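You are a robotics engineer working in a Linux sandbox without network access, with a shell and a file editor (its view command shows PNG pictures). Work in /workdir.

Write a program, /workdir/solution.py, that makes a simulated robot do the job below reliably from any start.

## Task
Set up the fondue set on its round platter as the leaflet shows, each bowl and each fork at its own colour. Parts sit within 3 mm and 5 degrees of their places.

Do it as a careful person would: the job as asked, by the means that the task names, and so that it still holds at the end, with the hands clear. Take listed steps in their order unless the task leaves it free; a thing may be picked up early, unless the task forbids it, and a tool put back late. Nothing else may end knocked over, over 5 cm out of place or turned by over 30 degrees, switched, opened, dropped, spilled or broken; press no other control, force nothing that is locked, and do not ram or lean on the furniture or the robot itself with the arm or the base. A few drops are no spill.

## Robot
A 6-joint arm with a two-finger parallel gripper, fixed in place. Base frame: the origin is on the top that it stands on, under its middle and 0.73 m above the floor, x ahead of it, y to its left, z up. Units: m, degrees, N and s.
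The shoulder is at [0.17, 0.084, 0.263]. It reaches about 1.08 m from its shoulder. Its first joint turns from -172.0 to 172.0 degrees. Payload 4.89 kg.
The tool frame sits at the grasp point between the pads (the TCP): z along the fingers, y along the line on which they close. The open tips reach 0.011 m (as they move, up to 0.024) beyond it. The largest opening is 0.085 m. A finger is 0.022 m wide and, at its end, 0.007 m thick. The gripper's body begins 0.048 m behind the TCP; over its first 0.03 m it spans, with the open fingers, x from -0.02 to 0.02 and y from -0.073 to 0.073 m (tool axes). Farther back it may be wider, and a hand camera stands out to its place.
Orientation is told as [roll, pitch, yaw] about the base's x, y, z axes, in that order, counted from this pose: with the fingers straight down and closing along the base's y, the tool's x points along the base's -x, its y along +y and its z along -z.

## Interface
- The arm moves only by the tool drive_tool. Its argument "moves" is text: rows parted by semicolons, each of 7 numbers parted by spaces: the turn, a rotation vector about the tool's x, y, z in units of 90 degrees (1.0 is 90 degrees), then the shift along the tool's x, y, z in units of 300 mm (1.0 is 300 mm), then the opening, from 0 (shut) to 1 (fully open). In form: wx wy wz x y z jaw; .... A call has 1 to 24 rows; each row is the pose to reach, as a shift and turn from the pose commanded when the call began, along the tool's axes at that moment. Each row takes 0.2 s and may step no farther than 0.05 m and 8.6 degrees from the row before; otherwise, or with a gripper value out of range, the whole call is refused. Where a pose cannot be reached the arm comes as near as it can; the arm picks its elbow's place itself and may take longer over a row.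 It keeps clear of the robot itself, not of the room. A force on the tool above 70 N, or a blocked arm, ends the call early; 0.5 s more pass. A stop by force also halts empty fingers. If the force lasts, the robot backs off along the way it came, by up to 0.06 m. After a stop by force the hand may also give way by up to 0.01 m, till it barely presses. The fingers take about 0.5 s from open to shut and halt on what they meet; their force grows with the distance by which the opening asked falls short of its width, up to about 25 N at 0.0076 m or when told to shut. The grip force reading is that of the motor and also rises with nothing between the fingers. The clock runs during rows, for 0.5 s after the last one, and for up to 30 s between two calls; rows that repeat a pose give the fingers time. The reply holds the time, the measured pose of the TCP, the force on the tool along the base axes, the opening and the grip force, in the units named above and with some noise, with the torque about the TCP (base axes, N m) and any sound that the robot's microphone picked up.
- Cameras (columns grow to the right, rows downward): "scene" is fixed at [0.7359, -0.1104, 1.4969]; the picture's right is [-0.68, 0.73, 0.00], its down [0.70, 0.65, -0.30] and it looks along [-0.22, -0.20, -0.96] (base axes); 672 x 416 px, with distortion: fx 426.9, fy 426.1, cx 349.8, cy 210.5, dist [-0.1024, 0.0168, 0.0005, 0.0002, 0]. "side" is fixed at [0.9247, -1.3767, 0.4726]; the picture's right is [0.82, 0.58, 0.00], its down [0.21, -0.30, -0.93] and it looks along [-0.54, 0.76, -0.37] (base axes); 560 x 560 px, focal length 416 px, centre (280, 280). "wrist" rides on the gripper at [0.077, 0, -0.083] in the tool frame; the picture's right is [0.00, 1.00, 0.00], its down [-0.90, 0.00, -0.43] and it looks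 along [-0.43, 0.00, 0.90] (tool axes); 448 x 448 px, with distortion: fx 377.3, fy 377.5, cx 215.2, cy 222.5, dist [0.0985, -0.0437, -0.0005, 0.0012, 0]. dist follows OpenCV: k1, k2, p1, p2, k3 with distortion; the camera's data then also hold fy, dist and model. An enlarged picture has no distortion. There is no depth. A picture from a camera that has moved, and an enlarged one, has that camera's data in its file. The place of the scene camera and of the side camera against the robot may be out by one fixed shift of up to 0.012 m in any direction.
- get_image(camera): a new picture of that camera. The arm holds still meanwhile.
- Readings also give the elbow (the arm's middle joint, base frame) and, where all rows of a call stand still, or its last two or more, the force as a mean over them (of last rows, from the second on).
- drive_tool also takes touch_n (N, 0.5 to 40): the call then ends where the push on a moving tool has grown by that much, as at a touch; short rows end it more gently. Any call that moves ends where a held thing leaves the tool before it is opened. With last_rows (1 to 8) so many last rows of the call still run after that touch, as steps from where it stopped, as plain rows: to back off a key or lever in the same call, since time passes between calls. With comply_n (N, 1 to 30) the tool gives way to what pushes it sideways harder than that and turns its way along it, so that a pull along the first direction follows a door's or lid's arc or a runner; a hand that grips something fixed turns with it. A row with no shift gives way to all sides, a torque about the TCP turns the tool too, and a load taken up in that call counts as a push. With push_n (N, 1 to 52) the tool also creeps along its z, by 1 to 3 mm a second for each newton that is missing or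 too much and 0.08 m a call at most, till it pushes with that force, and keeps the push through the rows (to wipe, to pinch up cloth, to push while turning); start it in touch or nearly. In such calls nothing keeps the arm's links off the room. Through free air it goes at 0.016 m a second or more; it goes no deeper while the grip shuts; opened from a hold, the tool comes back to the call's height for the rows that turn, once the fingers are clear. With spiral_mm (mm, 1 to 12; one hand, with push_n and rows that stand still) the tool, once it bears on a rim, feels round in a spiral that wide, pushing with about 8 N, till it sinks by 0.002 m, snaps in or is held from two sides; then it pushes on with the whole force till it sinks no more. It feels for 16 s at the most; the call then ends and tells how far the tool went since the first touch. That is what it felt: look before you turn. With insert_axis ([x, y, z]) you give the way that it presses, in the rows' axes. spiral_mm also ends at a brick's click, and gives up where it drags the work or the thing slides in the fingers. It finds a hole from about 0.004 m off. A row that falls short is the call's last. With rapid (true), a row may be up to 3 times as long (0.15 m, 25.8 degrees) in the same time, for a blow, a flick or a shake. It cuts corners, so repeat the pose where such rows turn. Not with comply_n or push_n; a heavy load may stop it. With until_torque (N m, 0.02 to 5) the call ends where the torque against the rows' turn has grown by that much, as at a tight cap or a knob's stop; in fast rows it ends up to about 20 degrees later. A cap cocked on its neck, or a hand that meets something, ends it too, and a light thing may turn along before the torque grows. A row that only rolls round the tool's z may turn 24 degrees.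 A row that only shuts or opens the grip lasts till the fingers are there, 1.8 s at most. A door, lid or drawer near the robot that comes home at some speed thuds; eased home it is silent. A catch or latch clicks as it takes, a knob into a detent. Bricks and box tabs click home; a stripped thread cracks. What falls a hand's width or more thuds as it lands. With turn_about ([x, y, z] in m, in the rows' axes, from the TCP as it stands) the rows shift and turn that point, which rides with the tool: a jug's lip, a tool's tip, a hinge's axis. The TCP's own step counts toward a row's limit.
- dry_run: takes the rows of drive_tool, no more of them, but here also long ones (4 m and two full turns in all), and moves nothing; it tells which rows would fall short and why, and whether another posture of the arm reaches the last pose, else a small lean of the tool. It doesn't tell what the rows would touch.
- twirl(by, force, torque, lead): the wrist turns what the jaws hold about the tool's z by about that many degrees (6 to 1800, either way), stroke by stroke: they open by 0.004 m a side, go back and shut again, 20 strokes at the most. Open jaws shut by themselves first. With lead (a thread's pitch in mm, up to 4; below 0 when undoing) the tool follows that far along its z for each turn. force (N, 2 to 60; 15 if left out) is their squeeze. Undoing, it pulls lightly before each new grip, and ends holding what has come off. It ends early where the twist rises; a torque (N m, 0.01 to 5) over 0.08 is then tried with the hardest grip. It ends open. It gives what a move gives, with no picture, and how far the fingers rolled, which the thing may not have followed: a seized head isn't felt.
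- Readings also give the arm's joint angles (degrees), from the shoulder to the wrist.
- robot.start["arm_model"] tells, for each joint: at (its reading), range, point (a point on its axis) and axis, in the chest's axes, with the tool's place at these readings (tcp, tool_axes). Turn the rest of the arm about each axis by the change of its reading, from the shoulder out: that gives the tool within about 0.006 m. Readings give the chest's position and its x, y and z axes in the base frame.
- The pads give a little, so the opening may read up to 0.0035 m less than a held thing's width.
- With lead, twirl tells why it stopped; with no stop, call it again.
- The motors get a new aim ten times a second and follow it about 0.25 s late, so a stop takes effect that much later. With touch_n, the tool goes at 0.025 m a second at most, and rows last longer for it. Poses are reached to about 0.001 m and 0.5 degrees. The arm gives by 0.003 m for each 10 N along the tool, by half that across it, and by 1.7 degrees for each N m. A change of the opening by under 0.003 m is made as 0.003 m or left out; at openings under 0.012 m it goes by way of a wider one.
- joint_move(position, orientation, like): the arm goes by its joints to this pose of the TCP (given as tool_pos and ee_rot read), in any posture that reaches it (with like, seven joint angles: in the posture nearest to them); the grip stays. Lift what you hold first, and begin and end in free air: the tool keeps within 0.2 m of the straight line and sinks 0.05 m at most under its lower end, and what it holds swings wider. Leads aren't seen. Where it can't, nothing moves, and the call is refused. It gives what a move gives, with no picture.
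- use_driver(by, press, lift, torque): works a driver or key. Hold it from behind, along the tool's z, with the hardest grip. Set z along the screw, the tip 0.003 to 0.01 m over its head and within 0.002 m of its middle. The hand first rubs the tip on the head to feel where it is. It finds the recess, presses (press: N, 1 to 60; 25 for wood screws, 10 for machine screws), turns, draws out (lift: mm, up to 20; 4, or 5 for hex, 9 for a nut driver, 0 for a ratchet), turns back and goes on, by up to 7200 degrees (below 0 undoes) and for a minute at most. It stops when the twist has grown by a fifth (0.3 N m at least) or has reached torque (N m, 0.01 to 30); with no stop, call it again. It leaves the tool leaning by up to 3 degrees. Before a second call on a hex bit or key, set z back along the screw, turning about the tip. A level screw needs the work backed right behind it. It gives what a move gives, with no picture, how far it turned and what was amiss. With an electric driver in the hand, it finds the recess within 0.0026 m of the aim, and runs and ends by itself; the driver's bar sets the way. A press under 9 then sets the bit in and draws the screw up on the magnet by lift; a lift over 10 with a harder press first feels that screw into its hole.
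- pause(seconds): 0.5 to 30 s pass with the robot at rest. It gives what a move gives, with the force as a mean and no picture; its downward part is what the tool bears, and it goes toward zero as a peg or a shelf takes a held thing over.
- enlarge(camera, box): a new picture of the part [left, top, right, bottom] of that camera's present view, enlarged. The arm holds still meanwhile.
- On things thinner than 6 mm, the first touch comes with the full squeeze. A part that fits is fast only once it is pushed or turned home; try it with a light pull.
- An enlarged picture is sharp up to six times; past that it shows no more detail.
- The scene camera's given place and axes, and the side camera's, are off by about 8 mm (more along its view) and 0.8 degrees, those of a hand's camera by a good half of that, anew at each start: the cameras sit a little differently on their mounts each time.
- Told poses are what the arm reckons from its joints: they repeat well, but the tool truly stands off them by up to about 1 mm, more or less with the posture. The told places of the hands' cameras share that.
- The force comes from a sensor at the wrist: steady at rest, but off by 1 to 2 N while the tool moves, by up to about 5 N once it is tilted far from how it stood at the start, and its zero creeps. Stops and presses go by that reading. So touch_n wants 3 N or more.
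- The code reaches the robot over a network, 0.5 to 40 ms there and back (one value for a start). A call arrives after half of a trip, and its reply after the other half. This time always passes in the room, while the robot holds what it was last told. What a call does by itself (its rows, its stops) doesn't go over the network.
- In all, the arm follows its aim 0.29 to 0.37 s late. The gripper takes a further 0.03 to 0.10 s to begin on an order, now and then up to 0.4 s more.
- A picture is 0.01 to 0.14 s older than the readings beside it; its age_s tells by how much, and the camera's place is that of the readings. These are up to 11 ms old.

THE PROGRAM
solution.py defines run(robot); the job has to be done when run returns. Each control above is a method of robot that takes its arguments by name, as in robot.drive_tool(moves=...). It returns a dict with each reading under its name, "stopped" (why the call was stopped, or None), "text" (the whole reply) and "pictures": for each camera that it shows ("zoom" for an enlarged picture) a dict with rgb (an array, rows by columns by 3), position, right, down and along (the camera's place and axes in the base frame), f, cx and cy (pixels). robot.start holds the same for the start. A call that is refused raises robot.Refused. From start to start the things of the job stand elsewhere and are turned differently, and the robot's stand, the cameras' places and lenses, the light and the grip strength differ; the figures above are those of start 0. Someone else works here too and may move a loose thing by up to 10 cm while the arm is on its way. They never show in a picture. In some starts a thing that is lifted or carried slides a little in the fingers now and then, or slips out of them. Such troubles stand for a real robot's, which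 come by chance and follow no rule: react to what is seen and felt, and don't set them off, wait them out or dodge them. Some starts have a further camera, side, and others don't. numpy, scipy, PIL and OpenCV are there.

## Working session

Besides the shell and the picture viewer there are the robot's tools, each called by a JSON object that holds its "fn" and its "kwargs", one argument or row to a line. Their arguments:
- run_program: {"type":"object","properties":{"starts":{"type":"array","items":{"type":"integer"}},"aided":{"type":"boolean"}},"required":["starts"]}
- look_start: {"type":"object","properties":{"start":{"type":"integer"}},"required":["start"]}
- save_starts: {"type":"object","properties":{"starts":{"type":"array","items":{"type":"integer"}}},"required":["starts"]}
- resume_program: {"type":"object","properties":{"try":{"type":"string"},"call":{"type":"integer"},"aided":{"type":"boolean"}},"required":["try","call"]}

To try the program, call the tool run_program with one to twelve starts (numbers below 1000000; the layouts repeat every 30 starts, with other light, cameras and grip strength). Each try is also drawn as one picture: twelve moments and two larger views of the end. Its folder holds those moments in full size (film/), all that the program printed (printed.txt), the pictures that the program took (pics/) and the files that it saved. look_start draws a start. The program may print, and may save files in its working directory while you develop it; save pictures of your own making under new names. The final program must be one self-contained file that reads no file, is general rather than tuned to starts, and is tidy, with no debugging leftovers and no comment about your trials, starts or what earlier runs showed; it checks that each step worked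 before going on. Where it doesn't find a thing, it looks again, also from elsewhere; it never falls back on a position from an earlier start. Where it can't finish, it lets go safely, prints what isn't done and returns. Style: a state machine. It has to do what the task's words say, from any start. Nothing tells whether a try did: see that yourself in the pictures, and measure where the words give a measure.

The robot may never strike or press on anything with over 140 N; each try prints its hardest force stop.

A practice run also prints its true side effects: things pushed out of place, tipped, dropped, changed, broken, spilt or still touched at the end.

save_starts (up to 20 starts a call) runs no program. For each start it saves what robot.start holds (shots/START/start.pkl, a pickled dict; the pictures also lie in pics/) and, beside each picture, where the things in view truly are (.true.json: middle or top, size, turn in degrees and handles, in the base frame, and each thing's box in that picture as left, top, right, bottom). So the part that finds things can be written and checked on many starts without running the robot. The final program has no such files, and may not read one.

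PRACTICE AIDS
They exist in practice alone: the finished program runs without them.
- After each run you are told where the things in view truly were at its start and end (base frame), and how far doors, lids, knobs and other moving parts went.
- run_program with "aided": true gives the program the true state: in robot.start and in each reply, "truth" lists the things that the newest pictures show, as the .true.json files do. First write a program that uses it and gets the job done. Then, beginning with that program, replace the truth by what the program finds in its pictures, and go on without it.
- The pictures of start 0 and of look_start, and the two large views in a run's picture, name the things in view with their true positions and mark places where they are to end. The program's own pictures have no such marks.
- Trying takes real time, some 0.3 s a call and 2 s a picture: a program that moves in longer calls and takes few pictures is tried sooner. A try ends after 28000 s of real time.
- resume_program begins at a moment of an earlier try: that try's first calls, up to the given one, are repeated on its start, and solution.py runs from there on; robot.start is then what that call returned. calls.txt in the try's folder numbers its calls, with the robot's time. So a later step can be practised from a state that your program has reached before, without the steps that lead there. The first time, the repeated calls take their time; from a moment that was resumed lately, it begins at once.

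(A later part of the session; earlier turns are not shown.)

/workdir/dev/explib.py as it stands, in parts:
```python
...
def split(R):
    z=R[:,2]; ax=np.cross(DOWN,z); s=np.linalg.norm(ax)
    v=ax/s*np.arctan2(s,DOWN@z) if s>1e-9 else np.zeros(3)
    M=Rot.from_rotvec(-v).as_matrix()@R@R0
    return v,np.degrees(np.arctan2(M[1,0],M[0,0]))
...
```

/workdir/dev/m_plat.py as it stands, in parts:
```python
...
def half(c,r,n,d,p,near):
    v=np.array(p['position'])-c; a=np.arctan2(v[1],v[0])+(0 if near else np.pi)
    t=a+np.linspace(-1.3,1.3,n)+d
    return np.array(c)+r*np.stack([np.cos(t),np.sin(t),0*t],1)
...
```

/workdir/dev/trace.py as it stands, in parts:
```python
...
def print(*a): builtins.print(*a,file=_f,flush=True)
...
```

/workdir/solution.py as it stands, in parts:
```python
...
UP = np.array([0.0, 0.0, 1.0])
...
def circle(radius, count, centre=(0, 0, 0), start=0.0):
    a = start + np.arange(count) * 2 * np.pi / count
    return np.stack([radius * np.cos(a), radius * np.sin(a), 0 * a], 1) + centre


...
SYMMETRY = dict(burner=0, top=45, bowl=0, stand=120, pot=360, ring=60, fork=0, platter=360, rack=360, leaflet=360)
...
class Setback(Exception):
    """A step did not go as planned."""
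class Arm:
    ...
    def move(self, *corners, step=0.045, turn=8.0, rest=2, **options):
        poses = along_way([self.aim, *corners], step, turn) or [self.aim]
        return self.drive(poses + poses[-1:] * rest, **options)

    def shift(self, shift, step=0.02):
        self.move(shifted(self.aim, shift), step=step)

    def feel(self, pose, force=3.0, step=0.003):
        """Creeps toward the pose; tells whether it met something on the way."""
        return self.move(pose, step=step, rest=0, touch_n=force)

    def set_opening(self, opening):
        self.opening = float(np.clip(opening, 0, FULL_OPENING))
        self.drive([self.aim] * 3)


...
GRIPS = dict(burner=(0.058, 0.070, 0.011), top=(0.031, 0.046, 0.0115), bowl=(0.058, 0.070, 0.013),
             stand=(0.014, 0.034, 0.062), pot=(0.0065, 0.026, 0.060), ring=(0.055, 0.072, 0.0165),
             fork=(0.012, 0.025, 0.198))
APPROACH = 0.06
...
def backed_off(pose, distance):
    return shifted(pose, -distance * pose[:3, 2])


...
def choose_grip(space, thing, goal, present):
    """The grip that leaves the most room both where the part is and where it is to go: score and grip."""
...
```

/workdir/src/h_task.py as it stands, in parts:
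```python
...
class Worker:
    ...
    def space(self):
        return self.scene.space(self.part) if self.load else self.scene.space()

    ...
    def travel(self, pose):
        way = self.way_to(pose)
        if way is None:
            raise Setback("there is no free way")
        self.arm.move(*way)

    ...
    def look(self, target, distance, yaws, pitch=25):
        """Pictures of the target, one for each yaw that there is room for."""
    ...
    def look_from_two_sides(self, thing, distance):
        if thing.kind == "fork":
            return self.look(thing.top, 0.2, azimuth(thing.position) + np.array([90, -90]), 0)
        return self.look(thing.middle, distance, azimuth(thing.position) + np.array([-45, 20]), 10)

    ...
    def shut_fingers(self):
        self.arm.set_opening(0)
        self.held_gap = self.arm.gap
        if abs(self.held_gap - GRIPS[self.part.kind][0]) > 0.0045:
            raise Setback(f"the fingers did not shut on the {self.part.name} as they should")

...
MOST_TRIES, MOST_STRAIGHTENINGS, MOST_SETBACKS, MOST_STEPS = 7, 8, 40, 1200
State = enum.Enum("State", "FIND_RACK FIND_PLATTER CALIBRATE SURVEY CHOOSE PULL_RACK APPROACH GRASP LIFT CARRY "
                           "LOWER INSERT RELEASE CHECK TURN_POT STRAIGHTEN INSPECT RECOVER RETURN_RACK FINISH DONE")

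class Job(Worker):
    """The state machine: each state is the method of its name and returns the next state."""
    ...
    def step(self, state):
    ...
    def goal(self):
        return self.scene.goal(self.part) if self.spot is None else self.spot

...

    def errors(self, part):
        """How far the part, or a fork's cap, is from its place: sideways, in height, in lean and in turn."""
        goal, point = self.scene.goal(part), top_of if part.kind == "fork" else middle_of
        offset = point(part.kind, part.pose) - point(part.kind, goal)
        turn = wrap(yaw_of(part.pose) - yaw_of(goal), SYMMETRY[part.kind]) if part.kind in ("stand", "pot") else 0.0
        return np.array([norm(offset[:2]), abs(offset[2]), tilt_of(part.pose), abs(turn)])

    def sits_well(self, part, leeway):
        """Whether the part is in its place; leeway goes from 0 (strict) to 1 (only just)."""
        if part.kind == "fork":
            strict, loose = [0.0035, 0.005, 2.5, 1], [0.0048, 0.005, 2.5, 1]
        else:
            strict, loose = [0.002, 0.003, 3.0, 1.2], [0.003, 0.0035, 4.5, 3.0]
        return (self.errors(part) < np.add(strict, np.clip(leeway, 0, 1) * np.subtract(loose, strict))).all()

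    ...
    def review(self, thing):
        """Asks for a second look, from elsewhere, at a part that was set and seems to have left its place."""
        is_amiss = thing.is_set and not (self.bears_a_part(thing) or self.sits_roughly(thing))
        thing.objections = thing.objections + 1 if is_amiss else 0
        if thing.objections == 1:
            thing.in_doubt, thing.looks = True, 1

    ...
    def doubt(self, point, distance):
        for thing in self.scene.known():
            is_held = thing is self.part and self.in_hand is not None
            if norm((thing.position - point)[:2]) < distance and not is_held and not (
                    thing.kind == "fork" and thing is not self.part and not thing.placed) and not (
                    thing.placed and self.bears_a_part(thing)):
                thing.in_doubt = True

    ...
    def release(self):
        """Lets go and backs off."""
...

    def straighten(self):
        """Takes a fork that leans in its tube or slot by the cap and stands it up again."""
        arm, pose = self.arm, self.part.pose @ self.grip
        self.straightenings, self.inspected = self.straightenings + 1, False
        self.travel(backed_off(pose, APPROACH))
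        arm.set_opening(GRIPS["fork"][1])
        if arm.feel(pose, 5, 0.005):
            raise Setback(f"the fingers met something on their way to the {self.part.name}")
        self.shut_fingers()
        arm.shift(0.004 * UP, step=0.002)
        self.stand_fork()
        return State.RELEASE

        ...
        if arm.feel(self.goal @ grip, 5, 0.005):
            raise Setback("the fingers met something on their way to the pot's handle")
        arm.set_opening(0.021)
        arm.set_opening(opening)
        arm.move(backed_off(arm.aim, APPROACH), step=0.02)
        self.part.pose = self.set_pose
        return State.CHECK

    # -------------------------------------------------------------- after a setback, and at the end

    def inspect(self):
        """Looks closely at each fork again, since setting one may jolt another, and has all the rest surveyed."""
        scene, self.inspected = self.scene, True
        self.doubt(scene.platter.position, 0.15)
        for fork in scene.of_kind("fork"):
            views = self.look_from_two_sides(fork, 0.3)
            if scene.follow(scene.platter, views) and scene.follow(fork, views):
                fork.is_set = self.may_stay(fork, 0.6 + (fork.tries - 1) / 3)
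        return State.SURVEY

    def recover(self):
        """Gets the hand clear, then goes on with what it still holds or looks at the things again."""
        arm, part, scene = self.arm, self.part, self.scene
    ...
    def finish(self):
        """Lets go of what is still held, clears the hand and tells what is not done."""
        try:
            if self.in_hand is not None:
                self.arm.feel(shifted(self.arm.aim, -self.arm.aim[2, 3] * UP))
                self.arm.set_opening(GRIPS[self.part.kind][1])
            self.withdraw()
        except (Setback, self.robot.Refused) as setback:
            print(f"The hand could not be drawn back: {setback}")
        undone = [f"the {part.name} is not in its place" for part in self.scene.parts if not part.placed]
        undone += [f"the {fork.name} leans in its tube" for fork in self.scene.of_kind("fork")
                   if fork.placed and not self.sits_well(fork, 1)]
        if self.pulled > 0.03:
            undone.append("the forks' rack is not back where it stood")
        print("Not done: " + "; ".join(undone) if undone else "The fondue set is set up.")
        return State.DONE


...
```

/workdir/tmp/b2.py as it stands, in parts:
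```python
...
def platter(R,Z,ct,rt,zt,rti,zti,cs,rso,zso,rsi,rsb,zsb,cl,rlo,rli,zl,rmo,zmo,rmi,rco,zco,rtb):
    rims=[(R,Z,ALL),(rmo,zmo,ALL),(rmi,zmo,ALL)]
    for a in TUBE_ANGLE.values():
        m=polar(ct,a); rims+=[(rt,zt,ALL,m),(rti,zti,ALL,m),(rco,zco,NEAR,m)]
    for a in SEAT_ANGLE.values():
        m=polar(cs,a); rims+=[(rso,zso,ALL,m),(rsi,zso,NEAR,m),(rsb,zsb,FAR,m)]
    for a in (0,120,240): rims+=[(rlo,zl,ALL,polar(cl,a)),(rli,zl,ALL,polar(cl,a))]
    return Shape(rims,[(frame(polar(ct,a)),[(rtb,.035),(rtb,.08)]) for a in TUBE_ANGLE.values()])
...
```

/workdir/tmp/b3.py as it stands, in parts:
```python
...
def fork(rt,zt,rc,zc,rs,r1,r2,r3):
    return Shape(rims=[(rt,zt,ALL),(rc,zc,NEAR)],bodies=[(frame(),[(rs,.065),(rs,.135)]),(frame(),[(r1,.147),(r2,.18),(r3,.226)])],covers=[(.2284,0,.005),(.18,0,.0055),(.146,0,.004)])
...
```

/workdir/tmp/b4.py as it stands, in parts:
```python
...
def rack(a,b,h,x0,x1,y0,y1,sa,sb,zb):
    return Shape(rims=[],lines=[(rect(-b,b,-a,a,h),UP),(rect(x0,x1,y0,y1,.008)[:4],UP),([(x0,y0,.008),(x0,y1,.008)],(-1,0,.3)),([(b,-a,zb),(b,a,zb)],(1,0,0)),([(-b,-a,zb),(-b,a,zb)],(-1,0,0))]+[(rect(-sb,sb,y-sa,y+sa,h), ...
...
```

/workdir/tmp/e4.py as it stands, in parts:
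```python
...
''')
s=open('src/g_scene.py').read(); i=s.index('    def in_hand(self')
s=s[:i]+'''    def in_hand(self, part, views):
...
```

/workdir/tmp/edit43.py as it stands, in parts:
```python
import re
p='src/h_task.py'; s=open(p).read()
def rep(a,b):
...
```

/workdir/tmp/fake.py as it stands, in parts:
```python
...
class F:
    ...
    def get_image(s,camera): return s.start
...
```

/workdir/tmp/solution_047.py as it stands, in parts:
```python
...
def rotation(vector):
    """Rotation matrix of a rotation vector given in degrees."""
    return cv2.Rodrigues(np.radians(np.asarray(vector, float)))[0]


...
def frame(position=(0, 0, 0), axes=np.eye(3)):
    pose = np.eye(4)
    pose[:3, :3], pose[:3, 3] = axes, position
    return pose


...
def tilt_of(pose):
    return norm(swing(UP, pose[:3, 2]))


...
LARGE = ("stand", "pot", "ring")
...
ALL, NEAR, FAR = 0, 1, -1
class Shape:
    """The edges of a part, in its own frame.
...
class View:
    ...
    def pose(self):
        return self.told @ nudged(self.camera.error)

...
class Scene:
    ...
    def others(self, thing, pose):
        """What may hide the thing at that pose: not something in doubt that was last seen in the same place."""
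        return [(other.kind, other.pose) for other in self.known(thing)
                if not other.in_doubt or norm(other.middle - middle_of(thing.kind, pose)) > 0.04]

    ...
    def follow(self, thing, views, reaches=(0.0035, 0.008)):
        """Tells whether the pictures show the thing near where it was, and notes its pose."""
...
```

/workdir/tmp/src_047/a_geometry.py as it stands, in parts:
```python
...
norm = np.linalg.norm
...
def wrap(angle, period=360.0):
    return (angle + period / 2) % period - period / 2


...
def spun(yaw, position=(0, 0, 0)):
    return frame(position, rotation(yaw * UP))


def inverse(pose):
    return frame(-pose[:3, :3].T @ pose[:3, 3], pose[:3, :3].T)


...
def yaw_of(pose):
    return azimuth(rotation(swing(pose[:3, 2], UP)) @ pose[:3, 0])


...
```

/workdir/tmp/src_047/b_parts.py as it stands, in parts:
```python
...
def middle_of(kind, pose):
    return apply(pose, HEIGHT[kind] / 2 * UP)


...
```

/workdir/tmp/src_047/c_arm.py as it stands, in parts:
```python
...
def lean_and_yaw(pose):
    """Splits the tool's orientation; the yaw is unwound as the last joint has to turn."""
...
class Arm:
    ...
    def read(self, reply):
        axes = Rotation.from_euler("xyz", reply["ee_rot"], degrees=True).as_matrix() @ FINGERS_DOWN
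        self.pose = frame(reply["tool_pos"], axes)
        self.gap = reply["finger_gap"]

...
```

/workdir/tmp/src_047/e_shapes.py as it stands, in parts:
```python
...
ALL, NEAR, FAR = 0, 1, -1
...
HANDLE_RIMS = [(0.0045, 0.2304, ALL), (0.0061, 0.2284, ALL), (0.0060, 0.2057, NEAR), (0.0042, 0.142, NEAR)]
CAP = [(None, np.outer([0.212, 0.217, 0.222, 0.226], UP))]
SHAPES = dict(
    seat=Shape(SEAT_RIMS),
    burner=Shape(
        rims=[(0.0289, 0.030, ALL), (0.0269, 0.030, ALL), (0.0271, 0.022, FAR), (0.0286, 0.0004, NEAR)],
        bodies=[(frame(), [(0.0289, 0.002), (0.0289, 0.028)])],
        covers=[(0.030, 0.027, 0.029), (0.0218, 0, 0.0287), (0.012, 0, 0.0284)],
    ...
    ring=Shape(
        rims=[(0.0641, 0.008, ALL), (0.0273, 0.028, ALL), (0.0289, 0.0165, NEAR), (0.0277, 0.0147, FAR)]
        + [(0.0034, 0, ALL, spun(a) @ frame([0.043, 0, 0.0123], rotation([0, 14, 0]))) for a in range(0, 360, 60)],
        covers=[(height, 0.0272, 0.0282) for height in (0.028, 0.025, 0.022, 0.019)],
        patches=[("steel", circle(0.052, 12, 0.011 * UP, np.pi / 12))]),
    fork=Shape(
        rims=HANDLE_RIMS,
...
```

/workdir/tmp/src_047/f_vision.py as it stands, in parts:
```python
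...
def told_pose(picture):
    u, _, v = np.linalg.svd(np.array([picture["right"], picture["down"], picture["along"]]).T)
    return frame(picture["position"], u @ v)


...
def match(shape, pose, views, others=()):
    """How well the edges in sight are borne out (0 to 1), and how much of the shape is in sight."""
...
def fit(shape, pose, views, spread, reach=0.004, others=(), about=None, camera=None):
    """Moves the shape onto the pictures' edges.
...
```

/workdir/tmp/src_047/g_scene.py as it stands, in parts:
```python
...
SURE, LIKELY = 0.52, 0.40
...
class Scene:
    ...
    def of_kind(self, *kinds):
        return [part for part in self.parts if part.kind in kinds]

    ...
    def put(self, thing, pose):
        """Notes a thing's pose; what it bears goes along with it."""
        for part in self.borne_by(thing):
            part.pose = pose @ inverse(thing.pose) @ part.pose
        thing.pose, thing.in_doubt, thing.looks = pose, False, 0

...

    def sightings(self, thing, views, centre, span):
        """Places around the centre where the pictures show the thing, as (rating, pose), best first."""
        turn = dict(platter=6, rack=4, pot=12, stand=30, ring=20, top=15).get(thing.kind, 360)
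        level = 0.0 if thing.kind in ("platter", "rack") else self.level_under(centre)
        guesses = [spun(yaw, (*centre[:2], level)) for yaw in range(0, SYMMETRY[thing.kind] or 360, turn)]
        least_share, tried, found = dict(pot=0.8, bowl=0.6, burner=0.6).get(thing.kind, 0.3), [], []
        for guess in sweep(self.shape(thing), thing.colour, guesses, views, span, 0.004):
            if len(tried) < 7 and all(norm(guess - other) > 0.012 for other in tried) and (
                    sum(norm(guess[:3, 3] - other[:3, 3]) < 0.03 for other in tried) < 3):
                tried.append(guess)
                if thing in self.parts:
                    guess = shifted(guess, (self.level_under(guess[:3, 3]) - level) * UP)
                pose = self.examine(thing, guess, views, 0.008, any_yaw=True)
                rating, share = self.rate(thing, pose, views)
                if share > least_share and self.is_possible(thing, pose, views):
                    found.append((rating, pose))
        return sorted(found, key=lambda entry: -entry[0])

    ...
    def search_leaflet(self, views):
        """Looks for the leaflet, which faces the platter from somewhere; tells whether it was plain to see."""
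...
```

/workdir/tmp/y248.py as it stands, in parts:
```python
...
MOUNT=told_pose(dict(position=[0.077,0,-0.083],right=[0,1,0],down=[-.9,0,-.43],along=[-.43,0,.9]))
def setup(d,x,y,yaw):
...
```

```bash
cd /workdir && cat > tmp/r246b.py <<'E'
exec(open('tmp/y248.py').read().split("if __name__")[0])
S,cam,P,V,num,end=setup('runs/047_start246',.236,-.494,91)
S.platter.pose=end
for p in S.parts: p.pose=S.goal(p); p.is_set=True; p.in_doubt=False
b=S.of_kind('ring')[0]; g=S.goal(b); T=[told_pose(p)@inverse(MOUNT) for p in P]
C=[l.split() for l in open('runs/047_start246/calls.txt') if 'get_image' in l]
for i in range(136,len(P)):
    r=middle_of('ring',g)-P[i]['position']; a=np.array(P[i]['along'])
    if r@a<.45 and norm(r-(r@a)*a)<.5*(r@a):
        v=[V(i,.03)]
        if match(SHAPES['ring'],g,v)[1]<.5: continue
        q=max((fit(SHAPES['ring'],g@spun(y),v,[.002,.002,.001,.1,.1,2],.0035) for y in (-6,-3,0,3)),key=lambda q:match(SHAPES['ring'],q,v)[0])
        print(i,num[i],C[i-1][:2],'yaw %.1f'%wrap(yaw_of(q)-91,60),(q-g)[:3,3]*1e3,'m %.2f'%match(SHAPES['ring'],q,v)[0])
E
python3 tmp/r246b.py | head -50
```

```text
136 388 ['351', '519.6'] yaw -2.5 [1.36 3.38 0.83] m 0.24
137 391 ['354', '522.5'] yaw -0.1 [-0.07  0.02  0.81] m 0.81
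138 396 ['359', '532.0'] yaw -0.3 [0.08 0.01 0.22] m 0.87
139 398 ['361', '535.1'] yaw -0.1 [ 0.03 -0.04 -0.09] m 0.84
146 425 ['387', '566.2'] yaw -0.1 [ 0.2   0.42 -0.37] m 0.87
155 460 ['420', '617.4'] yaw -0.0 [ 0.22  0.11 -0.31] m 0.78
163 491 ['450', '662.0'] yaw -0.6 [ 0.5  -0.02  0.61] m 0.72
170 519 ['477', '699.8'] yaw -0.2 [-0.17 -0.14  0.01] m 0.83
172 535 ['492', '728.7'] yaw 0.1 [ 0.1  -0.34 -0.04] m 0.83
181 569 ['525', '777.5'] yaw -0.3 [ 0.   -0.01 -0.15] m 0.74
183 585 ['540', '809.7'] yaw -0.3 [ 0.21  0.03 -0.02] m 0.72
185 601 ['555', '842.0'] yaw -0.5 [ 0.43  0.11 -0.2 ] m 0.78
187 617 ['570', '873.3'] yaw -0.0 [ 0.18 -0.05 -0.25] m 0.72
189 632 ['585', '905.4'] yaw -0.2 [ 0.08 -0.12 -0.15] m 0.77
191 648 ['600', '936.2'] yaw -0.3 [ 0.3  -0.04 -0.22] m 0.72
193 664 ['615', '968.4'] yaw -0.4 [ 0.24  0.06 -0.18] m 0.72
195 679 ['630', '1000.5'] yaw -0.1 [ 0.27 -0.04 -0.21] m 0.73
197 695 ['645', '1031.3'] yaw 0.0 [ 0.24 -0.24 -0.17] m 0.75
204 722 ['672', '1068.6'] yaw -0.2 [ 0.12  0.18 -0.39] m 0.82
206 738 ['687', '1096.9'] yaw -0.1 [ 0.08 -0.04 -0.24] m 0.83
208 753 ['702', '1127.2'] yaw -4.8 [-0.69 -1.11 -0.45] m 0.82
210 769 ['717', '1155.6'] yaw -4.8 [-0.68 -0.96 -0.4 ] m 0.81
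212 784 ['732', '1185.7'] yaw -5.1 [-0.46 -1.06 -0.3 ] m 0.80
214 800 ['747', '1214.0'] yaw -5.0 [-0.37 -1.07 -0.37] m 0.83
216 815 ['762', '1243.9'] yaw -5.0 [-0.59 -0.93 -0.36] m 0.82
218 831 ['777', '1272.7'] yaw -5.0 [-0.55 -1.07 -0.38] m 0.82
220 846 ['792', '1301.4'] yaw -4.8 [-0.41 -0.99 -0.28] m 0.82
228 877 ['822', '1341.9'] yaw -4.8 [-0.63 -0.87 -0.34] m 0.81
237 910 ['855', '1389.3'] yaw -5.2 [-0.41 -1.23  0.02] m 0.73
239 926 ['870', '1421.2'] yaw -4.9 [-0.33 -0.98 -0.22] m 0.74
240 928 ['872', '1427.4'] yaw -5.3 [-0.49 -1.14 -0.19] m 0.86
242 934 ['878', '1441.1'] yaw -4.8 [-0.68 -1.03 -0.45] m 0.82
244 940 ['884', '1455.3'] yaw -4.7 [-0.72 -1.38 -0.23] m 0.81
247 949 ['893', '1476.3'] yaw -5.0 [ 0.22 -1.09  0.8 ] m 0.73
249 956 ['899', '1490.3'] yaw -4.6 [-0.23 -0.86 -0.03] m 0.77
251 962 ['905', '1504.9'] yaw -4.7 [-0.44 -0.94 -0.15] m 0.74
255 970 ['913', '1518.3'] yaw -5.0 [-0.76 -1.28  0.11] m 0.86
256 972 ['915', '1521.7'] yaw -5.0 [-0.53 -1.27  0.01] m 0.78
258 987 ['930', '1552.6'] yaw -4.8 [-0.6  -1.41 -0.11] m 0.82
260 1003 ['945', '1582.9'] yaw -5.1 [-0.68 -1.39 -0.1 ] m 0.82
262 1009 ['951', '1596.7'] yaw -4.9 [-0.54 -0.76 -0.06] m 0.86
264 1015 ['957', '1610.5'] yaw -5.0 [-0.61 -0.8  -0.36] m 0.82
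266 1021 ['963', '1624.7'] yaw -4.9 [-0.43 -1.19 -0.04] m 0.82
269 1031 ['972', '1645.7'] yaw -4.6 [-0.11 -1.02  0.67] m 0.72
271 1037 ['978', '1659.7'] yaw -4.2 [-0.19 -0.62 -0.18] m 0.78
273 1043 ['984', '1673.9'] yaw -4.8 [-0.44 -1.34 -0.09] m 0.73
277 1051 ['992', '1687.1'] yaw -4.8 [-0.65 -1.12  0.02] m 0.86
279 1056 ['997', '1697.8'] yaw -5.3 [-0.2  -1.14 -0.12] m 0.74
281 1071 ['1012', '1730.0'] yaw -5.1 [-0.47 -1.26 -0.1 ] m 0.75
283 1087 ['1027', '1761.2'] yaw -4.9 [-0.21 -1.27 -0.05] m 0.74
```

```bash
cd /workdir && sed -n 683,704p runs/047_start246/calls.txt | tr '\n' ';'; python3 tmp/wr.py 047_start246 1060 1135 370; python3 - <<'E'
exec(open('tmp/y248.py').read().split("if __name__")[0])
S,cam,P,V,num,end=setup('runs/047_start246',.236,-.494,91)
T=[told_pose(p)@inverse(MOUNT) for p in P]
S.platter.pose=end
for p in S.parts: p.pose=S.goal(p); p.is_set=True; p.in_doubt=False
for i in range(198,211): print(i,num[i],T[i][:3,3]*1e3,'z',T[i][:3,2],'x',T[i][:3,0],lean_and_yaw(T[i]))
for f in S.of_kind('fork'): print(f.colour,f.top*1e3)
E
sed -n 1,135p src/c_arm.py
```

```text
683 1088.8 s drive_tool;684 1090.5 s drive_tool;685 1095.1 s drive_tool;686 1096.9 s drive_tool;687 1096.9 s get_image;688 1102.0 s drive_tool;689 1103.6 s drive_tool;690 1103.6 s get_image;691 1106.1 s drive_tool;692 1107.3 s drive_tool;693 1110.3 s drive_tool;694 1111.8 s drive_tool;695 1113.2 s drive_tool;696 1116.2 s drive_tool;697 1117.7 s drive_tool;698 1119.1 s drive_tool;699 1120.7 s drive_tool;700 1125.3 s drive_tool;701 1127.2 s drive_tool;702 1127.2 s get_image;703 1132.2 s drive_tool;704 1133.8 s drive_tool;198 698 [ 383.38 -208.99  289.21] z [-0.  0. -1.] x [ 1.   -0.05 -0.  ] (array([ 0.03,  0.08, -0.  ]), np.float64(-182.88345113600806))
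199 701 [ 387.68 -210.19  229.52] z [-0.02  0.   -1.  ] x [ 1.   -0.05 -0.02] (array([ 0. ,  1.2, -0. ]), np.float64(-182.90571304767266))
200 704 [ 387.46 -210.    304.57] z [-0.02  0.01 -1.  ] x [ 1.   -0.05 -0.02] (array([ 0.31,  1.28, -0.  ]), np.float64(-182.87579245026433))
201 706 [ 387.46 -210.01  304.56] z [-0.02  0.01 -1.  ] x [ 1.   -0.05 -0.02] (array([ 0.3 ,  1.28, -0.  ]), np.float64(-182.87455716517636))
202 709 [ 128.58 -557.57  324.48] z [ 0.01 -0.   -1.  ] x [1.   0.02 0.01] (array([-0.22, -0.39,  0.  ]), np.float64(-179.0658897901532))
203 712 [ 127.79 -557.4   310.28] z [ 0.01 -0.   -1.  ] x [1.   0.02 0.01] (array([-0.06, -0.39,  0.  ]), np.float64(-178.6492654241029))
204 722 [ 118.77 -559.03  349.55] z [-0. -0. -1.] x [-0.98 -0.22  0.  ] (array([-0.08,  0.09,  0.  ]), np.float64(12.74534584899493))
205 725 [ 161.21 -548.08  343.52] z [-0.26 -0.06 -0.96] x [ 0.94  0.21 -0.26] (array([-3.24, 14.87,  0.  ]), np.float64(-167.38732292630974))
206 738 [ 118.61 -559.92  349.25] z [-0. -0. -1.] x [-0.98 -0.22  0.  ] (array([-0.17,  0.15,  0.  ]), np.float64(12.628213786054417))
207 741 [ 161.28 -548.62  343.43] z [-0.25 -0.06 -0.97] x [ 0.94  0.21 -0.26] (array([-3.49, 14.57,  0.  ]), np.float64(-167.2168643259908))
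208 753 [ 119.02 -560.79  348.5 ] z [-0. -0. -1.] x [-0.98 -0.22  0.  ] (array([-0.15,  0.12,  0.  ]), np.float64(12.772889879442019))
209 756 [ 161.65 -548.64  343.8 ] z [-0.25 -0.06 -0.97] x [ 0.94  0.21 -0.26] (array([-3.58, 14.53,  0.  ]), np.float64(-167.1428844805618))
210 769 [ 118.79 -559.73  348.67] z [-0.01 -0.   -1.  ] x [-0.98 -0.22  0.01] (array([-0.14,  0.3 ,  0.  ]), np.float64(12.654602746940768))
red [ 126.06 -433.06  252.  ]
purple [ 128.25 -558.74  252.  ]
white [ 238.19 -619.68  252.  ]
blue [ 345.94 -554.94  252.  ]
yellow [ 233.81 -368.32  252.  ]
green [ 343.75 -429.26  252.  ]


# ------------------------------------------------------------------ the arm's shape and its clearance

FULL_OPENING = 0.085
SHOULDER = np.array([0.06, 0.0, 0.263])
UPPER_ARM, FOREARM = 0.425, 0.392
LINK_RADII = np.array([0.080, 0.080, 0.065, 0.060, 0.046])
ARM_MARGIN = 0.008
MAST_ANGLE = -105.0


def posture(pose):
    """Joint angles (1, 2, 4, 5, 6, 7) and the links' end points, or None out of reach."""
    tcp, x, y, z = pose[:3, 3], pose[:3, 0], pose[:3, 1], pose[:3, 2]
    wrist = tcp - 0.242 * z - SHOULDER
    if np.hypot(*wrist[:2]) < 0.2:
        return None
    j1 = np.arctan2(wrist[1], wrist[0]) - np.arcsin(0.134 / np.hypot(*wrist[:2]))
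    ahead = np.array([np.cos(j1), np.sin(j1), 0])
    side = np.array([-ahead[1], ahead[0], 0])
    if abs(z @ side) > 0.95:
        return None
    link = unit(z[2] * -ahead + (z @ ahead) * UP)
    knuckle = wrist - 0.1 * link
    out, up = knuckle @ ahead, knuckle[2]
    bend = (out ** 2 + up ** 2 - UPPER_ARM ** 2 - FOREARM ** 2) / (2 * UPPER_ARM * FOREARM)
    if not -0.92 < bend < 0.965:
        return None
    j4 = np.arccos(bend)
    j2 = np.arctan2(out, up) - np.arctan2(FOREARM * np.sin(j4), UPPER_ARM + FOREARM * bend)
    j5 = j2 + j4 + np.arctan2(link[2], link @ ahead)
    joints = np.degrees([j1, j2, j4, j5, np.arccos(z @ side), np.arctan2(y @ link, -x @ link)])
    if joints[0] < MAST_ANGLE or abs(joints[5]) > 168 or not -55 < joints[3] < 200:
        return None
    elbow = UPPER_ARM * (np.sin(j2) * ahead + np.cos(j2) * UP)
    links = [(0.138 * side, elbow + 0.138 * side), (elbow + 0.007 * side, knuckle - 0.127 * side),
             (knuckle - 0.127 * side, knuckle), (knuckle, wrist), (wrist, wrist + 0.11 * z)]
    return joints, np.array(links) + SHOULDER


def finger_reach(gap):
    """How far the finger tips stand out beyond the TCP."""
    return np.sqrt(0.0572 ** 2 - (gap / 2 - 0.005) ** 2) - 0.0332


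def hand_boxes(gap):
    """Boxes in the tool frame, for y >= 0: pad, finger, linkage, body and camera mount."""
    tip, half = finger_reach(gap), gap / 2
    boxes = np.array([[-0.011, half, tip - 0.02, 0.011, half + 0.010, tip],
                      [-0.012, half, tip - 0.04, 0.012, half + 0.016, tip - 0.018],
                      [-0.020, max(half - 0.012, 0), -0.05, 0.020, half + 0.031, tip - 0.036],
                      [-0.020, -0.1, -0.100, 0.020, 0.062 + 0.13 * gap, -0.048],
                      [-0.042, -0.1, -0.150, 0.042, 0.042, -0.075],
                      [-0.064, -0.1, -0.116, 0.103, 0.024, -0.072]])
    return boxes[:, :3], boxes[:, 3:]


def load_distance(solids, points):
    """Signed distances from points, given in a part's frame, to that part."""
    nearest = []
    for start, end, radius in solids:
        length = norm(end - start)
        along = (points - start) @ (end - start) / length
        across = norm(points - start - np.outer(along / length, end - start), axis=1)
        outside = np.stack([across - radius, np.maximum(-along, along - length)], 1)
        nearest.append(norm(np.maximum(outside, 0), axis=1) + np.minimum(outside.max(1), 0))
    return np.min(nearest, 0)


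class Space:
    """Tells how much room the arm, the hand and a held part have among the obstacles."""

    def __init__(self, balls):
        self.points, self.radii = balls[:, :3], balls[:, 3]

    def arm_room(self, pose):
        found = posture(pose)
        if found is None:
            return -1.0
        room = 1.0
        for (start, end), radius in zip(found[1], LINK_RADII):
            low = min(start[2], end[2])
            near = self.points[:, 2] > low - radius - 0.05
            gaps = line_distance(self.points[near], start, end) - self.radii[near]
            room = min(room, gaps.min(initial=low - TRAY_TOP) - radius - ARM_MARGIN)
        return room

    def hand_room(self, pose, gap):
        low, high = hand_boxes(gap)
        local = apply(inverse(pose), self.points)
        local[:, 1] = abs(local[:, 1])
        near = (abs(local - [0.02, 0, -0.06]) < [0.14, 0.13, 0.14]).all(1)
        gaps = box_distance(local[near], low, high).min(1) - self.radii[near]
        rise = pose[2, :3] * [1, -np.sign(pose[2, 1]), 1]
        lowest = pose[2, 3] + (np.where(rise > 0, low, high) @ rise).min()
        return gaps.min(initial=lowest + 0.005)

    def load_room(self, pose, kind):
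        local = apply(inverse(pose), self.points)
        near = norm(local, axis=1) < 0.3
        gaps = load_distance(SOLIDS[kind], local[near]) - self.radii[near]
        balls = OUTLINES[kind]
        return gaps.min(initial=(apply(pose, balls[:, :3])[:, 2] - balls[:, 3]).min() - TRAY_TOP)

    def room(self, poses, gap, load=None, give_up=-0.02):
        """The least room along the poses; load is (kind, the part's pose in the tool frame)."""
        least = 1.0
        for pose in poses:
            least = min(least, self.arm_room(pose))
            if least > give_up:
                least = min(least, self.hand_room(pose, gap))
            if least > give_up and load:
                least = min(least, self.load_room(pose @ load[1], load[0]))
            if least <= give_up:
                break
        return least


def lean_and_yaw(pose):
    """Splits the tool's orientation; the yaw is unwound as the last joint has to turn."""
    lean = swing(-UP, pose[:3, 2])
    yaw = azimuth(rotation(-lean) @ -pose[:3, 0])
    wrist = pose[:3, 3] - 0.242 * pose[:3, 2] - SHOULDER
    found = posture(pose)
    natural = found[0][0] - found[0][5] if found else azimuth(wrist) - 15
    return lean, natural + wrap(yaw - natural)


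def between(start, end, step=0.045, turn=8.0):
    """Poses along the straight way from one pose (left out) to another."""
    (lean0, yaw0), (lean1, yaw1) = lean_and_yaw(start), lean_and_yaw(end)
    shift = end[:3, 3] - start[:3, 3]
    count = int(max(norm(shift) / step, (abs(yaw1 - yaw0) + norm(lean1 - lean0)) / turn) + 0.999)
    return [frame(start[:3, 3] + f * shift,
```

View /workdir/tmp/a.png

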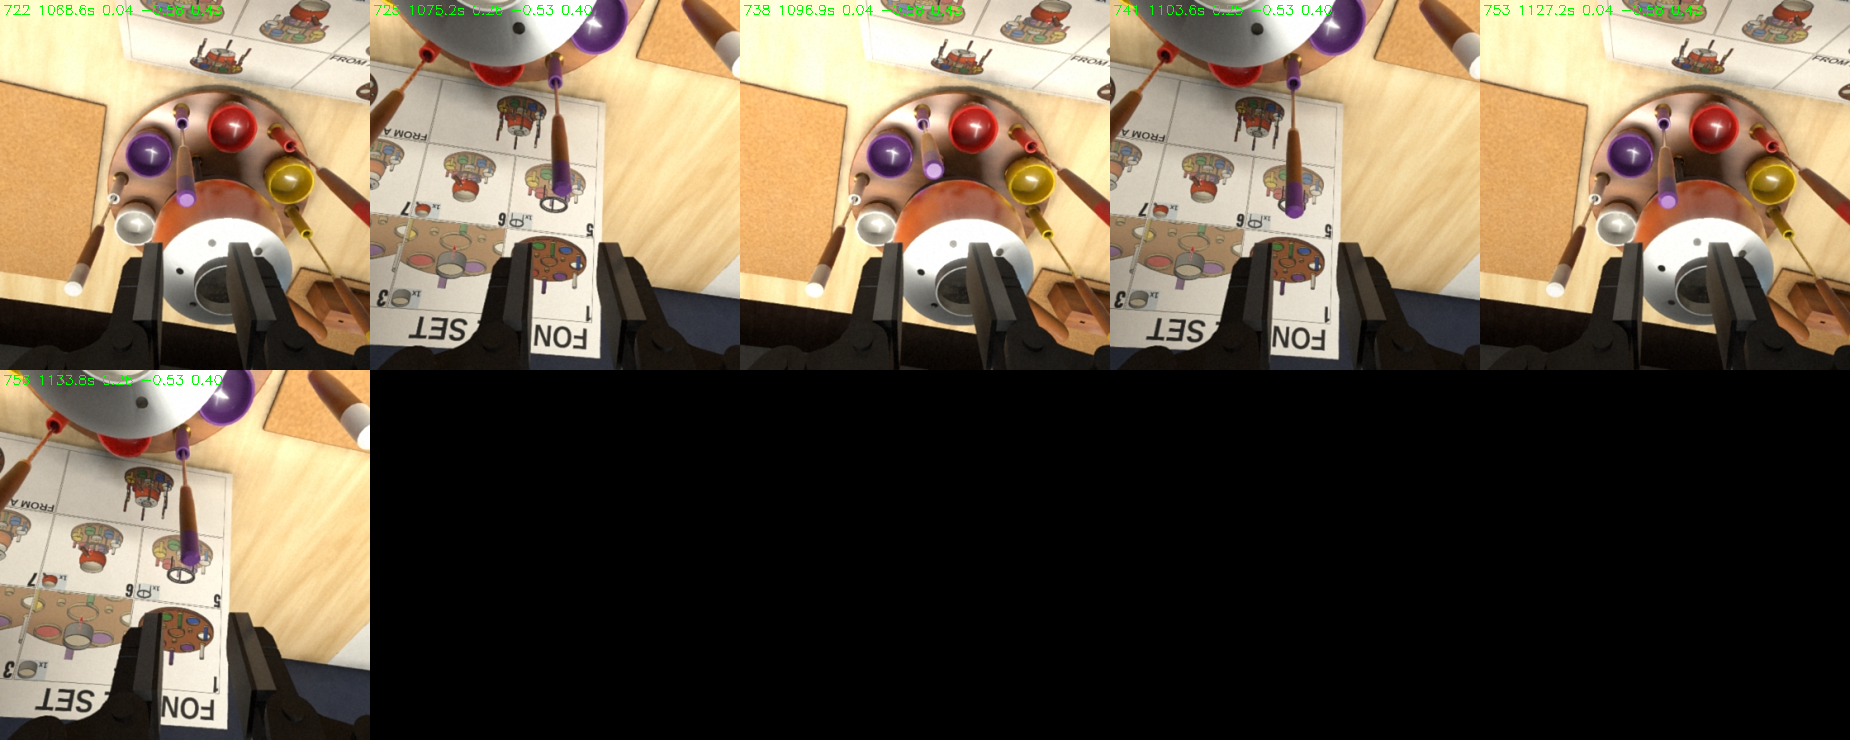

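```bash
cd /workdir && cat > tmp/chk2.py <<'E'
exec(open('tmp/y248.py').read().split("if __name__")[0])
run=sys.argv[1]
def turn_of(S,ring,v):
    shape,oth=SHAPES['ring'],S.others(ring,ring.pose); g=spun(yaw_of(S.platter.pose),ring.position)
    holes=Shape(rims=[(0.0034,0,ALL,spun(a)@frame([0.043,0,0.0123],rotation([0,14,0]))) for a in range(0,360,60)],covers=shape.covers)
    r={y:match(holes,ring.pose@spun(y-wrap(yaw_of(ring.pose)-yaw_of(g),60)),v,oth)[0] for y in np.arange(-30,30,.5)}
    b=max(r,key=r.get); return b,r[b],r[0],max(m for y,m in r.items() if abs(y-b)>3)
for l in open(f'tmp/m{run}.txt'):
    f=[np.array(x.split(),float) for x in l.split('|')]; s=int(f[0][0])
    S,cam,P,V,num,end=setup(f'runs/{run}_start{s}',f[1][0]/1e3,-f[1][1]/1e3,f[1][2])
    T=[told_pose(p)@inverse(MOUNT) for p in P]; S.platter.pose=end
    for p in S.parts:
        if p.kind!='fork': p.pose=S.goal(p); p.is_set=True; p.in_doubt=False
    ring=S.of_kind('ring')[0]
    idx=[i for i in range(len(T)-2) if norm(T[i][:3,3]-ring.top)<.03]
    sets=[[idx[-1]+1,idx[-1]+2]]+([[255,273],[208,240]] if s==246 else [])
    for k in sets:
        v=[V(i,.072 if k is sets[0] else .025) for i in k]; S.follow(S.platter,v); ring.pose=S.goal(ring); ok=S.follow(ring,v)
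        print(s,k,ok,'turn %.1f match %.2f at0 %.2f elsewhere %.2f'%turn_of(S,ring,v),flush=True)
    if s==248:
        b=[p for p in S.parts if p.name=='yellow bowl'][0]
        for p in S.parts:
            if p.kind in LARGE: p.pose=None; p.is_set=False
        for k in ([57,70,78],[57,102,103],[57,78,115],[57,70,102]):
            v=[V(i,.07) for i in k]; S.follow(S.platter,v); b.pose=S.goal(b); ok=S.follow(b,v); print('  bowl',k,ok,(b.middle-middle_of('bowl',S.goal(b)))*1e3,'tilt %.1f'%tilt_of(b.pose))
E
(python3 tmp/chk2.py 045 > tmp/chk045.txt 2>&1 &) ; python3 tmp/chk2.py 047 > tmp/chk047.txt 2>&1; sleep 3; cat tmp/chk045.txt tmp/chk047.txt
```

```text
222 [160, 161] True turn 0.5 match 0.77 at0 0.75 elsewhere 0.19
224 [121, 122] True turn 0.0 match 0.80 at0 0.80 elsewhere 0.23
227 [135, 136] True turn -0.5 match 0.82 at0 0.80 elsewhere 0.18
229 [136, 137] True turn 0.5 match 0.80 at0 0.78 elsewhere 0.22
234 [136, 137] True turn 0.0 match 0.79 at0 0.79 elsewhere 0.19
235 [120, 121] True turn 0.0 match 0.80 at0 0.80 elsewhere 0.20
236 [143, 144] True turn 0.5 match 0.80 at0 0.76 elsewhere 0.20
237 [151, 152] True turn 0.5 match 0.82 at0 0.80 elsewhere 0.18
238 [131, 132] True turn 0.0 match 0.79 at0 0.79 elsewhere 0.19
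239 [132, 133] True turn 0.0 match 0.83 at0 0.83 elsewhere 0.18
240 [136, 137] True turn 0.5 match 0.79 at0 0.78 elsewhere 0.20
241 [118, 119] True turn 0.0 match 0.79 at0 0.79 elsewhere 0.19
242 [129, 130] True turn 0.0 match 0.80 at0 0.80 elsewhere 0.22
243 [132, 133] True turn 0.0 match 0.75 at0 0.75 elsewhere 0.21
244 [115, 116] True turn 0.0 match 0.79 at0 0.79 elsewhere 0.20
245 [134, 135] True turn -0.5 match 0.79 at0 0.79 elsewhere 0.20
246 [138, 139] True turn 0.0 match 0.79 at0 0.79 elsewhere 0.19
246 [255, 273] True turn -5.0 match 0.81 at0 0.10 elsewhere 0.19
246 [208, 240] True turn -5.0 match 0.78 at0 0.13 elsewhere 0.24
247 [127, 128] True turn 0.0 match 0.82 at0 0.82 elsewhere 0.18
248 [129, 130] True turn -0.5 match 0.74 at0 0.70 elsewhere 0.22
  bowl [57, 70, 78] True [-0.84 -0.17  3.1 ] tilt 9.1
  bowl [57, 102, 103] True [0.95 1.   2.69] tilt 0.0
  bowl [57, 78, 115] True [-0.57 -0.38  3.53] tilt 9.0
  bowl [57, 70, 102] True [1.03 0.95 3.02] tilt 0.0
249 [138, 139] True turn 0.0 match 0.79 at0 0.79 elsewhere 0.21
250 [139, 140] True turn 0.5 match 0.80 at0 0.77 elsewhere 0.21
251 [126, 127] True turn 0.5 match 0.76 at0 0.76 elsewhere 0.21
252 [147, 148] True turn 1.5 match 0.78 at0 0.64 elsewhere 0.22
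253 [141, 142] True turn -0.5 match 0.75 at0 0.71 elsewhere 0.22
```

```bash
cd /workdir && python3 - <<'E'
def edit(p,pairs):
    s=open(p).read()
    for a,b in pairs:
        assert s.count(a)==1,a
        s=s.replace(a,b)
    open(p,'w').write(s)
edit('src/e_shapes.py',[
("""CAP = [(None,""","""RING_HOLES = [(0.0034, 0, ALL, spun(a) @ frame([0.043, 0, 0.0123], rotation([0, 14, 0]))) for a in range(0, 360, 60)]
RING_COLLAR = [(height, 0.0272, 0.0282) for height in (0.028, 0.025, 0.022, 0.019)]
CAP = [(None,"""),
("""(0.0277, 0.0147, FAR)]
        + [(0.0034, 0, ALL, spun(a) @ frame([0.043, 0, 0.0123], rotation([0, 14, 0]))) for a in range(0, 360, 60)],
        covers=[(height, 0.0272, 0.0282) for height in (0.028, 0.025, 0.022, 0.019)],
        patches=[("steel", circle(0.052, 12, 0.011 * UP, np.pi / 12))]),
""","""(0.0277, 0.0147, FAR), *RING_HOLES],
        covers=RING_COLLAR,
        patches=[("steel", circle(0.052, 12, 0.011 * UP, np.pi / 12))]),
    holes=Shape(rims=RING_HOLES, covers=RING_COLLAR),
""")])
edit('src/g_scene.py',[
("""    def sightings(self, thing, views, centre, span):""",
'''    def follow_holes(self, ring, views):
        """Notes how the ring is turned, if the pictures plainly show its holes."""
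        others = self.others(ring, ring.pose)
        clear, turn = max((match(SHAPES["holes"], ring.pose @ spun(turn), views, others)[0], turn)
                          for turn in np.arange(-30, 30, 0.5))
        if clear > SURE:
            ring.pose = ring.pose @ spun(turn)

    def sightings(self, thing, views, centre, span):''')])
edit('src/h_task.py',[
("""                           "LOWER INSERT RELEASE CHECK TURN_POT STRAIGHTEN INSPECT RECOVER RETURN_RACK FINISH DONE")""",
"""                           "LOWER INSERT RELEASE CHECK STRAIGHTEN TURN_POT TURN_RING INSPECT RECOVER RETURN_RACK "
                           "FINISH DONE")"""),
('''    def errors(self, part):
        """How far the part, or a fork's cap, is from its place: sideways, in height, in lean and in turn."""
''','''    def turn_off(self, part):
        return wrap(yaw_of(part.pose) - yaw_of(self.scene.goal(part)), SYMMETRY[part.kind])

    def errors(self, part):
        """How far the part, or a fork's cap, is from its place: sideways, in height, in lean and in turn.

        A part can ride high on its seat but cannot sink into it, so seeming too low counts only half.
        """
'''),
("""        turn = wrap(yaw_of(part.pose) - yaw_of(goal), SYMMETRY[part.kind]) if part.kind in ("stand", "pot") else 0.0
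        return np.array([norm(offset[:2]), abs(offset[2]), tilt_of(part.pose), abs(turn)])""",
"""        turn = self.turn_off(part) if part.kind in ("stand", "pot") else 0.0
        return np.array([norm(offset[:2]), max(offset[2], -offset[2] / 2), tilt_of(part.pose), abs(turn)])"""),
("""[0.002, 0.003, 3.0, 1.2], [0.003, 0.0035, 4.5, 3.0]""","""[0.002, 0.0015 if part.kind == "bowl" else 0.003, 3.0, 1.2], [0.003, 0.0035, 4.5, 3.0]"""),
('''    def straighten(self):
        """Takes a fork that leans in its tube or slot by the cap and stands it up again."""
        arm, pose = self.arm, self.part.pose @ self.grip
        self.straightenings, self.inspected = self.straightenings + 1, False
        self.travel(backed_off(pose, APPROACH))
        arm.set_opening(GRIPS["fork"][1])
        if arm.feel(pose, 5, 0.005):
            raise Setback(f"the fingers met something on their way to the {self.part.name}")
        self.shut_fingers()
        arm.shift(0.004 * UP, step=0.002)
''','''    def take_in_place(self):
        """Goes in by touch to a part that only has to be put right, and shuts the fingers on it."""
        pose, self.inspected = self.part.pose @ self.grip, False
        self.travel(backed_off(pose, APPROACH))
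        self.arm.set_opening(GRIPS[self.part.kind][1])
        if self.arm.feel(pose, 5, 0.005):
            raise Setback(f"the fingers met something on their way to the {self.part.name}")
        self.shut_fingers()

    def straighten(self):
        """Takes a fork that leans in its tube or slot by the cap and stands it up again."""
        self.straightenings += 1
        self.take_in_place()
        self.arm.shift(0.004 * UP, step=0.002)
'''),
('''    # -------------------------------------------------------------- after a setback, and at the end

    def inspect(self):
        """Looks closely at each fork again, since setting one may jolt another, and has all the rest surveyed."""
        scene, self.inspected = self.scene, True
        self.doubt(scene.platter.position, 0.15)
''','''    def turn_ring(self):
        """Takes hold of the ring where it lies and turns it back into its place."""
        ring, self.inspected = self.part, False
        ring.tries += 1
        self.grip = choose_grip(self.scene.space(ring), ring, self.goal, self.arm.aim)[1]
        if self.grip is None:
            raise Setback("there is no room to take hold of the ring")
        self.take_in_place()
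        turned = ring.pose @ spun(-self.turn_off(ring))
        self.arm.move(turned @ self.grip, turn=2)
        self.turn = yaw_of(turned) - yaw_of(self.goal)
        return State.RELEASE

    # -------------------------------------------------------------- after a setback, and at the end

    def inspect(self):
        """Looks closely at the ring and each fork again, since they may get jolted, and has all the rest surveyed."""
        scene, (ring,), self.inspected = self.scene, self.scene.of_kind("ring"), True
        self.doubt(scene.platter.position, 0.15)
        views = self.look_from_two_sides(ring, 0.3)
        if scene.follow(scene.platter, views) and scene.follow(ring, views):
            scene.follow_holes(ring, views)
            self.review(ring)
            if abs(self.turn_off(ring)) > 3 and not ring.objections and ring.tries < MOST_TRIES - 2:
                self.part = ring
                return State.TURN_RING
'''),
('''                   if fork.placed and not self.sits_well(fork, 1)]
''','''                   if fork.placed and not self.sits_well(fork, 1)]
        undone += ["the ring is turned from its place" for ring in self.scene.of_kind("ring")
                   if ring.placed and abs(self.turn_off(ring)) > 5]
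''')])
E
python3 dev/build.py; awk 'length>120' solution.py; python3 -m pyflakes solution.py 2>/dev/null
cat > dev/exp_ring.py <<'E'


def run(robot):
    first = robot.get_image(camera="wrist")
    class R:
        start = {**robot.start, "pictures": first["pictures"]}
        def __getattr__(self, k): return getattr(robot, k)
    w = Job(R()); S = w.scene
    w.arm.shift(max(0.4 - w.arm.aim[2, 3], 0) * UP, step=.04)
    S.platter.pose = spun(89, (.299, -.478, 0)); S.rack.pose = spun(0, (.247, -.15, 0))
    for p in S.parts: p.pose = S.goal(p); p.is_set = True; p.tries = 1
    for t in S.things: t.in_doubt = False
    views = []
    for d, yaw, pitch in ((.5, -90, 0), (.45, -150, -10), (.45, -30, 25), (.5, 180, -5), (.45, 0, -10), (.45, -60, -10)):
        views += w.look(S.platter.position + .1 * UP, d, [yaw], pitch)
    S.put(S.platter, fit(S.shape(S.platter), S.platter.pose, views, [.002, .002, 1e-4, .01, .01, 1], .008, [(p.kind, p.pose) for p in S.parts], camera=w.camera))
    print('leaflet', S.search_leaflet(views)); w.platter_views = w.rack_views = views
    ring, = S.of_kind("ring"); w.part = ring
    ring.pose = ring.pose @ spun(-7)
    w.turn_ring(); w.release(); ring.tries = 1
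    print('spoilt on purpose: the ring should now be 7 degrees off, unknown to the job')
    state = State.CHOOSE
    while state is not State.DONE:
        print(state.name, 'ring turn %.1f' % w.turn_off(ring), np.round(w.errors(ring), 4))
        state = w.step(state)
        if w.steps > 25: break
E
python3 dev/build.py dev/exp_ring.py
```

```text
(no output)
```

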